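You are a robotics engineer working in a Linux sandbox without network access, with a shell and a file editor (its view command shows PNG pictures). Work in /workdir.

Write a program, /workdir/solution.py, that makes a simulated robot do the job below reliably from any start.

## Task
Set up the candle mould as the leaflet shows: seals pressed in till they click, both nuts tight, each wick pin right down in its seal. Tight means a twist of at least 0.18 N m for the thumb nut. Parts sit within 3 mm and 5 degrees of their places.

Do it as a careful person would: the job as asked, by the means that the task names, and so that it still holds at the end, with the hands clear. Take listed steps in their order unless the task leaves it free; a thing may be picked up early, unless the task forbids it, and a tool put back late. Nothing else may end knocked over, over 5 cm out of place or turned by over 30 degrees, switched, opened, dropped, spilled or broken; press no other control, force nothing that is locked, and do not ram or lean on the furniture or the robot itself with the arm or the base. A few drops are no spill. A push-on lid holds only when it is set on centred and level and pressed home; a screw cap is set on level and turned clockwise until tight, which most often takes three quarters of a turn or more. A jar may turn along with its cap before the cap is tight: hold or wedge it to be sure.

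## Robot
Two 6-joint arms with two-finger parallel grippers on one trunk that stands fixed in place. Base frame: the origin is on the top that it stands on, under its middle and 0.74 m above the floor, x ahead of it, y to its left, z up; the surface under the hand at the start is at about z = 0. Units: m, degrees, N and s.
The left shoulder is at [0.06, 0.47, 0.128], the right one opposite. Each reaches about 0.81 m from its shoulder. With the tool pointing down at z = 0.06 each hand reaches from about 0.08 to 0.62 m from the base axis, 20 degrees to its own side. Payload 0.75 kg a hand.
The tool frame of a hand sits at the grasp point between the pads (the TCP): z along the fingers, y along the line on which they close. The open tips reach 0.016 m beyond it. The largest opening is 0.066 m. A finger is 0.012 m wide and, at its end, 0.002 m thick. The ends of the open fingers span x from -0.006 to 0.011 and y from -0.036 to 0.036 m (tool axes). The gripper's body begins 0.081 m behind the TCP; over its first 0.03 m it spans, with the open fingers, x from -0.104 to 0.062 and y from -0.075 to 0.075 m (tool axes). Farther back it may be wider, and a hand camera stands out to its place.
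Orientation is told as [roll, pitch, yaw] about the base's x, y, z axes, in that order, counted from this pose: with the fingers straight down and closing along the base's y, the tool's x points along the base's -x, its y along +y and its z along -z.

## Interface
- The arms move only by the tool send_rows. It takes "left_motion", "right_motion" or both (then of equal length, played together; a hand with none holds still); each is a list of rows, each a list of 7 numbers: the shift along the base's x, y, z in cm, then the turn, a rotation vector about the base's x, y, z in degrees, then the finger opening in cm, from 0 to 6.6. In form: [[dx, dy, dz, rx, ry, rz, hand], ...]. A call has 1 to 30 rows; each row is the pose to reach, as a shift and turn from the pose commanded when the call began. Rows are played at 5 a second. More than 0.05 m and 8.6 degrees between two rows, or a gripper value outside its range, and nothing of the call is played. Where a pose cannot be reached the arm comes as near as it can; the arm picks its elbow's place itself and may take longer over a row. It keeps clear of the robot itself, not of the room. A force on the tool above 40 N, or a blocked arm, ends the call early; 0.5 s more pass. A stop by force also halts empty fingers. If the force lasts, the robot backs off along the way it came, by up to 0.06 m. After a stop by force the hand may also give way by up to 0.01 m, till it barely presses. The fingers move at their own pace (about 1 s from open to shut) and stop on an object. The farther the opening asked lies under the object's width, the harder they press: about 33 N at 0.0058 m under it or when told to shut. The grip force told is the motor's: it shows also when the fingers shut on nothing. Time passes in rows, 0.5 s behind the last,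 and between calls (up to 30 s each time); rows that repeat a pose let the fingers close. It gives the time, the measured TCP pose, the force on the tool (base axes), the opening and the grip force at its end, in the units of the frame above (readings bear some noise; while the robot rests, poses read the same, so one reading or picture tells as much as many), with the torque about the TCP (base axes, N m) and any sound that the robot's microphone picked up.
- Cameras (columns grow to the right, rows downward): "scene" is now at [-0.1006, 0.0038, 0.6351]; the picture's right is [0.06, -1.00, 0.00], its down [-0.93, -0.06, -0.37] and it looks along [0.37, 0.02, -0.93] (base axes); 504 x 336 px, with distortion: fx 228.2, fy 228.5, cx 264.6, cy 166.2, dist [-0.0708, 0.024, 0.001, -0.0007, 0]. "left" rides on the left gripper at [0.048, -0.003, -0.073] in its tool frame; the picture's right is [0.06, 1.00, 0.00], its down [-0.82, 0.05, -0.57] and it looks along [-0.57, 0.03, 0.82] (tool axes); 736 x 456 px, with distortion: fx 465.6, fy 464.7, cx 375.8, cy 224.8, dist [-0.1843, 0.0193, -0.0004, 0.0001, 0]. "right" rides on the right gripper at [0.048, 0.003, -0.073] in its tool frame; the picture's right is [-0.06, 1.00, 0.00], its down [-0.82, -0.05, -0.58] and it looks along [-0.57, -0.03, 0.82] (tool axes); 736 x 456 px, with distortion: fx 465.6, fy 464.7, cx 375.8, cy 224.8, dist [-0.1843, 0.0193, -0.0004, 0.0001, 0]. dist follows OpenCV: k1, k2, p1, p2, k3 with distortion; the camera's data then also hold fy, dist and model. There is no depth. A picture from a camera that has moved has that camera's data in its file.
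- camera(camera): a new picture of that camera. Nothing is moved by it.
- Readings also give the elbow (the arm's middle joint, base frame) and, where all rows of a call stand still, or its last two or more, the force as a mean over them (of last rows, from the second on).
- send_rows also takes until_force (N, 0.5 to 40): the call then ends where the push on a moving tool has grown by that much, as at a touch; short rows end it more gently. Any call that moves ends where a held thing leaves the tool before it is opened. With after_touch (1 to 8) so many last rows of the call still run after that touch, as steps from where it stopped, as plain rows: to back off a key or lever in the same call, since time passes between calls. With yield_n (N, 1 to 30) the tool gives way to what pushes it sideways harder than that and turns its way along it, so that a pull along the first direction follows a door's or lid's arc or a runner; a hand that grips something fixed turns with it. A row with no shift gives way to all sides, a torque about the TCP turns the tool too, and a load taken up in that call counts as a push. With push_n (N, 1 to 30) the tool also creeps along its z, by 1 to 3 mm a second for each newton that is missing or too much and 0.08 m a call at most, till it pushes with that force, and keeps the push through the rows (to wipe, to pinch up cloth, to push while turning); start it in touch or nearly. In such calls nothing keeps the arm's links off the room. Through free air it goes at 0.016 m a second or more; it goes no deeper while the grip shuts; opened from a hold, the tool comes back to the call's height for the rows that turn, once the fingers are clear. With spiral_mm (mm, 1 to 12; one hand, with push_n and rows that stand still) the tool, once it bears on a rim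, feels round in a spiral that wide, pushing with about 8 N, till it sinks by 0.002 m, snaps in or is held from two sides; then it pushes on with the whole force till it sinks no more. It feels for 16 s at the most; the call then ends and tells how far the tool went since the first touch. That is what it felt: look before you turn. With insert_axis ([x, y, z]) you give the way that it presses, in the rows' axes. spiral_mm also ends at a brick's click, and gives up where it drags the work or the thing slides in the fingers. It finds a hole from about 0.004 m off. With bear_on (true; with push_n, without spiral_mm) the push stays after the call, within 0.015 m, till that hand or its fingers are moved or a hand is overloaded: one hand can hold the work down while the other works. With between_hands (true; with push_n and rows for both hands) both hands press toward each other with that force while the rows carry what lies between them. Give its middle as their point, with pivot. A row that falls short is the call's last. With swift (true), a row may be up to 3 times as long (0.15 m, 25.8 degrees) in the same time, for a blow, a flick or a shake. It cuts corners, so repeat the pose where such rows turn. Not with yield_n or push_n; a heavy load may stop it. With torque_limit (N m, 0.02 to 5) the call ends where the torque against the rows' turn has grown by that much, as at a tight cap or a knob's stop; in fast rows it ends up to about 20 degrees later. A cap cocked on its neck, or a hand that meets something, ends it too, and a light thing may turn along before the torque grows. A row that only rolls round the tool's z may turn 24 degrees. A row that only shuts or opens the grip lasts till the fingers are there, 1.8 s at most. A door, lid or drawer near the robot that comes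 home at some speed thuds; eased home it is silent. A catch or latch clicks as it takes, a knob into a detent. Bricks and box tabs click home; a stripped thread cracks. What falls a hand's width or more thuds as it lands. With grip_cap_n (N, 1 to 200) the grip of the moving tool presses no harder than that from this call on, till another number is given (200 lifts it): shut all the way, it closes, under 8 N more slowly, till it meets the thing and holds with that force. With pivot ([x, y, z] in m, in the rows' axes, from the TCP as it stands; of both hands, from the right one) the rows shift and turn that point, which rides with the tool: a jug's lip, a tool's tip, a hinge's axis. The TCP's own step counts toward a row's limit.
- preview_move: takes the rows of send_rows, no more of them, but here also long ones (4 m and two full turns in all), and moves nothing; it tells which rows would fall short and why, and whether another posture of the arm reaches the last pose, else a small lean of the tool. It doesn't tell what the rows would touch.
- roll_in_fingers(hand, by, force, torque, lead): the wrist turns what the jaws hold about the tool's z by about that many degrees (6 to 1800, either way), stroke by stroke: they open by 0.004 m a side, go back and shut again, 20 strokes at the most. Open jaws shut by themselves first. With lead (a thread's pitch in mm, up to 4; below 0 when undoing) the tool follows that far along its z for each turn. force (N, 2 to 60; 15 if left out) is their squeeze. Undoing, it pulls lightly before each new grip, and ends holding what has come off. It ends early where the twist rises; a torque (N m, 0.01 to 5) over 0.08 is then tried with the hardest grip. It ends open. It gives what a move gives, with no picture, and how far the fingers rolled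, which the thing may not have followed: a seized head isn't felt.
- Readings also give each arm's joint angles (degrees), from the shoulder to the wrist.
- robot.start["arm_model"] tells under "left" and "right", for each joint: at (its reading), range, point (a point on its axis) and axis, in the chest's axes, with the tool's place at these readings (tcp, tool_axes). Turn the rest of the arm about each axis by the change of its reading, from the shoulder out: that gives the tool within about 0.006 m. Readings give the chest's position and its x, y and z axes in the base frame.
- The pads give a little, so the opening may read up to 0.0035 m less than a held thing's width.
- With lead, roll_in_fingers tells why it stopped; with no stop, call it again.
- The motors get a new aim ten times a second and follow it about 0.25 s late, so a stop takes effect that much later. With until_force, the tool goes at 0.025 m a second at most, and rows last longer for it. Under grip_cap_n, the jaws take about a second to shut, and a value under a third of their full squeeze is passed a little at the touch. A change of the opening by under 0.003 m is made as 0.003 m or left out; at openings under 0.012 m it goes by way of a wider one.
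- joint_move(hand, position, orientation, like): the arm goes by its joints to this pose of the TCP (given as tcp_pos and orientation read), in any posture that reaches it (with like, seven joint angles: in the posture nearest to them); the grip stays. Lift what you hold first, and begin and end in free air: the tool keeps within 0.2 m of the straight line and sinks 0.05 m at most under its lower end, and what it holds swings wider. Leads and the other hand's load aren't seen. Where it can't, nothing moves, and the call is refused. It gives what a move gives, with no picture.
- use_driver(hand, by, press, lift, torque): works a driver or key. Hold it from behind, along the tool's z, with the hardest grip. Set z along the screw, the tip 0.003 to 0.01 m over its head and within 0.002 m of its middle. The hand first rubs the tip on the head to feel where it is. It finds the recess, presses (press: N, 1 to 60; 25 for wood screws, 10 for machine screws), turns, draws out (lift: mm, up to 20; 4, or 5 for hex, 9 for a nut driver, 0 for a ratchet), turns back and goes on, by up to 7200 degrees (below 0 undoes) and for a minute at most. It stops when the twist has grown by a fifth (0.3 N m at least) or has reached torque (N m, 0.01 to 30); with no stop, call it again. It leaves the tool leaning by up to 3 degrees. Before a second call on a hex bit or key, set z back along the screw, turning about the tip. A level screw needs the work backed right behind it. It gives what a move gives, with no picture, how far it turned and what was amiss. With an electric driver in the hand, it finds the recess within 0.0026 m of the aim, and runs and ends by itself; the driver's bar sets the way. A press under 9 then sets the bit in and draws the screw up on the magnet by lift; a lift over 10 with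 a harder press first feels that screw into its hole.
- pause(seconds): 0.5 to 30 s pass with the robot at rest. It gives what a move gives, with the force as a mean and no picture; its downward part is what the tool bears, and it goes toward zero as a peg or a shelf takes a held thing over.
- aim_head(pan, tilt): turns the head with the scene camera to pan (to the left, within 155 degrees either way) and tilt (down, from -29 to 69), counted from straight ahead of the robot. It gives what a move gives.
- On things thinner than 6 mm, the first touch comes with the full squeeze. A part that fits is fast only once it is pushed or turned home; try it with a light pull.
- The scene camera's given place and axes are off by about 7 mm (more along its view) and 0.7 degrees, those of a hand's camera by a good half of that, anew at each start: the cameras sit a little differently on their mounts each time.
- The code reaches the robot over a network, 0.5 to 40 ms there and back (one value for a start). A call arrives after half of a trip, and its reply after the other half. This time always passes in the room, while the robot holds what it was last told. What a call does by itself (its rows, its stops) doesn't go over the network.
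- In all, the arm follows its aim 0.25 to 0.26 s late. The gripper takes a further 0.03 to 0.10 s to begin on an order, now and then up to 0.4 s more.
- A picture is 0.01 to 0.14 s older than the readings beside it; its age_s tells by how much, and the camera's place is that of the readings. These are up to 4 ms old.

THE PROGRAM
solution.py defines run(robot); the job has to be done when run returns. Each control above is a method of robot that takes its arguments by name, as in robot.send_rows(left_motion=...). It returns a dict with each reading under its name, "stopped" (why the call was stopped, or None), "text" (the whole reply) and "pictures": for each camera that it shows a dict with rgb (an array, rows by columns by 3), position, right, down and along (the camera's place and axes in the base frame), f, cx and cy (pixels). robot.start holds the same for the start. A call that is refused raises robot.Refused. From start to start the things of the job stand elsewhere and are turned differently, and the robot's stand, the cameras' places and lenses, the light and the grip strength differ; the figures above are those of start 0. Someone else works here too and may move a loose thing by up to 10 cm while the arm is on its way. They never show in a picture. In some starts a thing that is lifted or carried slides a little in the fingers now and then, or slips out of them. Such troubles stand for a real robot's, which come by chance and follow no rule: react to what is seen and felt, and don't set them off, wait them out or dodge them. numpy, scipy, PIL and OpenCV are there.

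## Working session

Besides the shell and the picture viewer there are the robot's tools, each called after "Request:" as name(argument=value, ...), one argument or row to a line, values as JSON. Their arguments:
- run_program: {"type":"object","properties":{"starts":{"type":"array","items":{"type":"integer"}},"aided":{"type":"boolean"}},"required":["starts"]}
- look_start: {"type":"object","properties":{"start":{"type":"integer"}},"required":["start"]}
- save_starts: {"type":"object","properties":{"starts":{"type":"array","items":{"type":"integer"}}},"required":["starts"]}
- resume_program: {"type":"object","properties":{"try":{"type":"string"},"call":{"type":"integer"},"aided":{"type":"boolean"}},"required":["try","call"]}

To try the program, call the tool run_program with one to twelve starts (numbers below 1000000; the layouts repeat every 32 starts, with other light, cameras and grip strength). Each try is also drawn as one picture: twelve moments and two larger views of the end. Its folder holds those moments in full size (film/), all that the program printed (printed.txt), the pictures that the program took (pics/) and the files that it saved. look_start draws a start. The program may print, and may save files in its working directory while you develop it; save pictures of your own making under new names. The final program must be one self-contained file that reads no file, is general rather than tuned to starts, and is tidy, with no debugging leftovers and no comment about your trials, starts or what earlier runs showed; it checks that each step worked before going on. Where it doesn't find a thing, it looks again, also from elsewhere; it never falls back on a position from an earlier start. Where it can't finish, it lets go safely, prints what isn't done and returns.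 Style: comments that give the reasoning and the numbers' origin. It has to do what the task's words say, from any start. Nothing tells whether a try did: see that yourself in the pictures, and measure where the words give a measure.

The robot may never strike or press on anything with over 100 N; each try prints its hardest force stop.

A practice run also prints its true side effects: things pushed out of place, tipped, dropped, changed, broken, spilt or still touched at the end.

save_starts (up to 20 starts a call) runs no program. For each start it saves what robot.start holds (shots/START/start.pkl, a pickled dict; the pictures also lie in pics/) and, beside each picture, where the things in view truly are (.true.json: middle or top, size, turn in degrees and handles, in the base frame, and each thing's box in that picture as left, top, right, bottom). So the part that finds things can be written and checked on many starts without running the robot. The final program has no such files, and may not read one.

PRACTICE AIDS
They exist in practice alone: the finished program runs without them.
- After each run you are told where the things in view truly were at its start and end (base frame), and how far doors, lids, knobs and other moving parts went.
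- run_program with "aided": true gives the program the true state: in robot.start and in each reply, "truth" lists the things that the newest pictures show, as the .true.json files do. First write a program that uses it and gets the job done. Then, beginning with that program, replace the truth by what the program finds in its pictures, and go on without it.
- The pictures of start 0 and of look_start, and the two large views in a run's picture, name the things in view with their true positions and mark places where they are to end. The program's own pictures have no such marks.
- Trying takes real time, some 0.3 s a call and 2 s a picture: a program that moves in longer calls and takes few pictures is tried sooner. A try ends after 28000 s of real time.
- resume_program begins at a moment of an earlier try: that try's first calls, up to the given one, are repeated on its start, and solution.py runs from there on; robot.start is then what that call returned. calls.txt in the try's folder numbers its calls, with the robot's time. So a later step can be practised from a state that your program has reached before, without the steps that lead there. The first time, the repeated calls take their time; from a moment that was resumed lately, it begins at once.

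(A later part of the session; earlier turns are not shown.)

View /workdir/v/a.png

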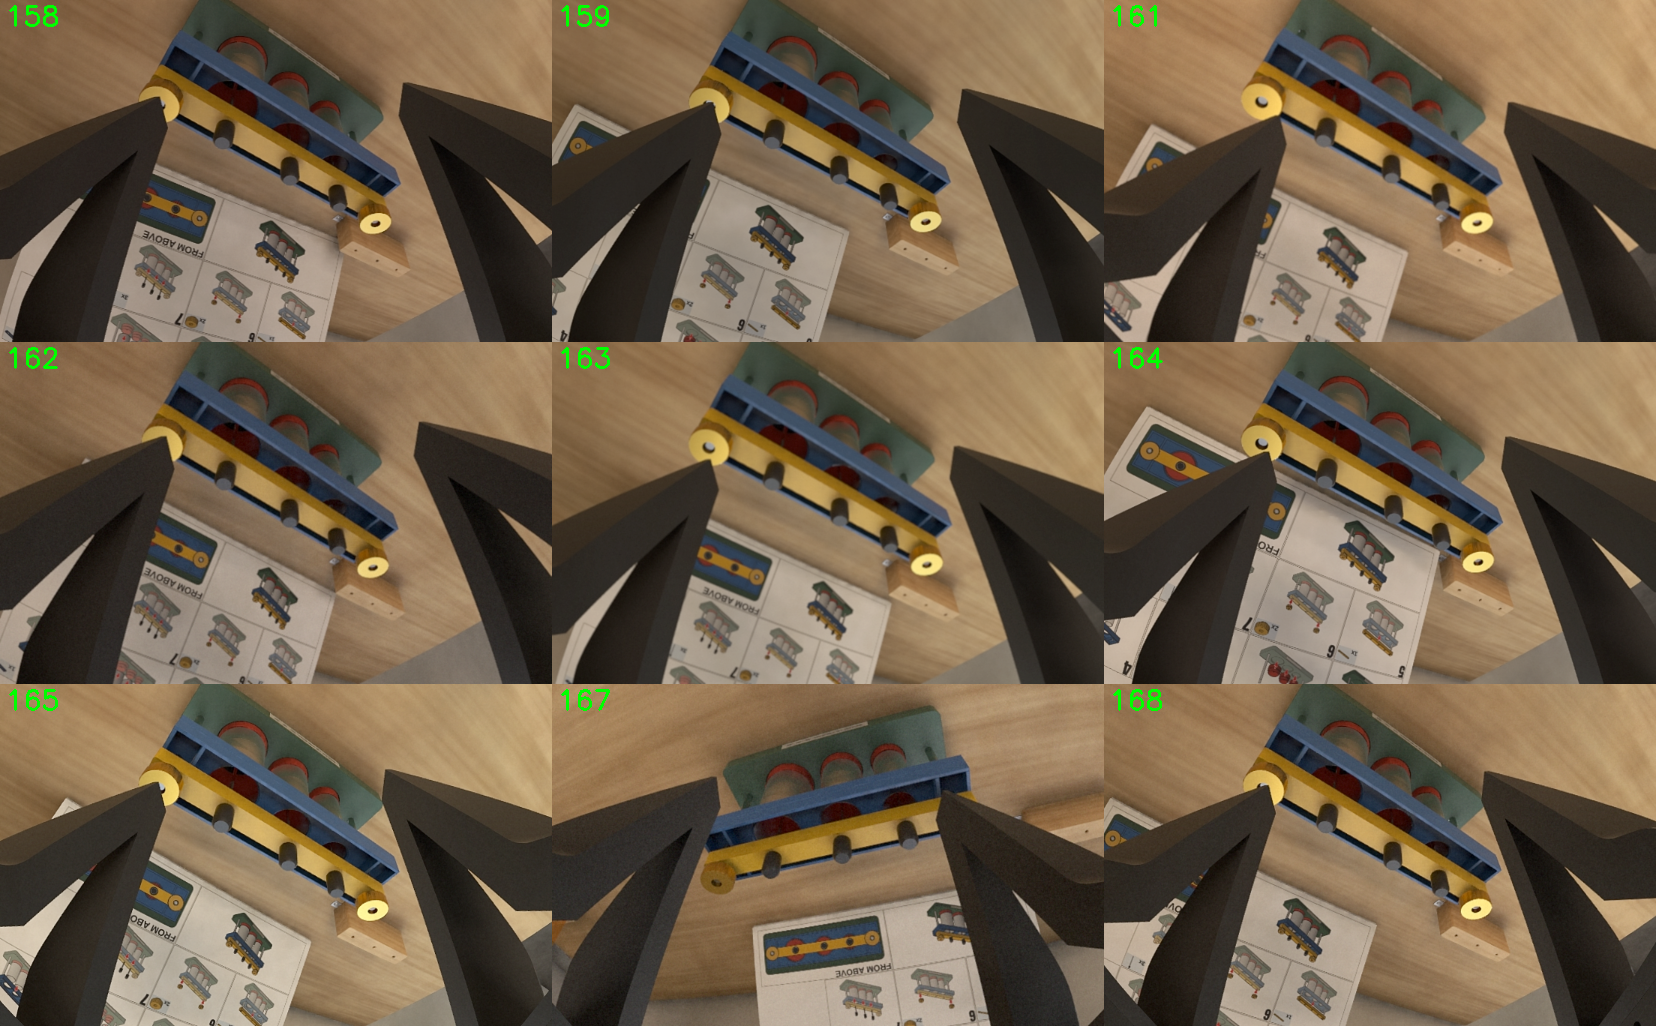

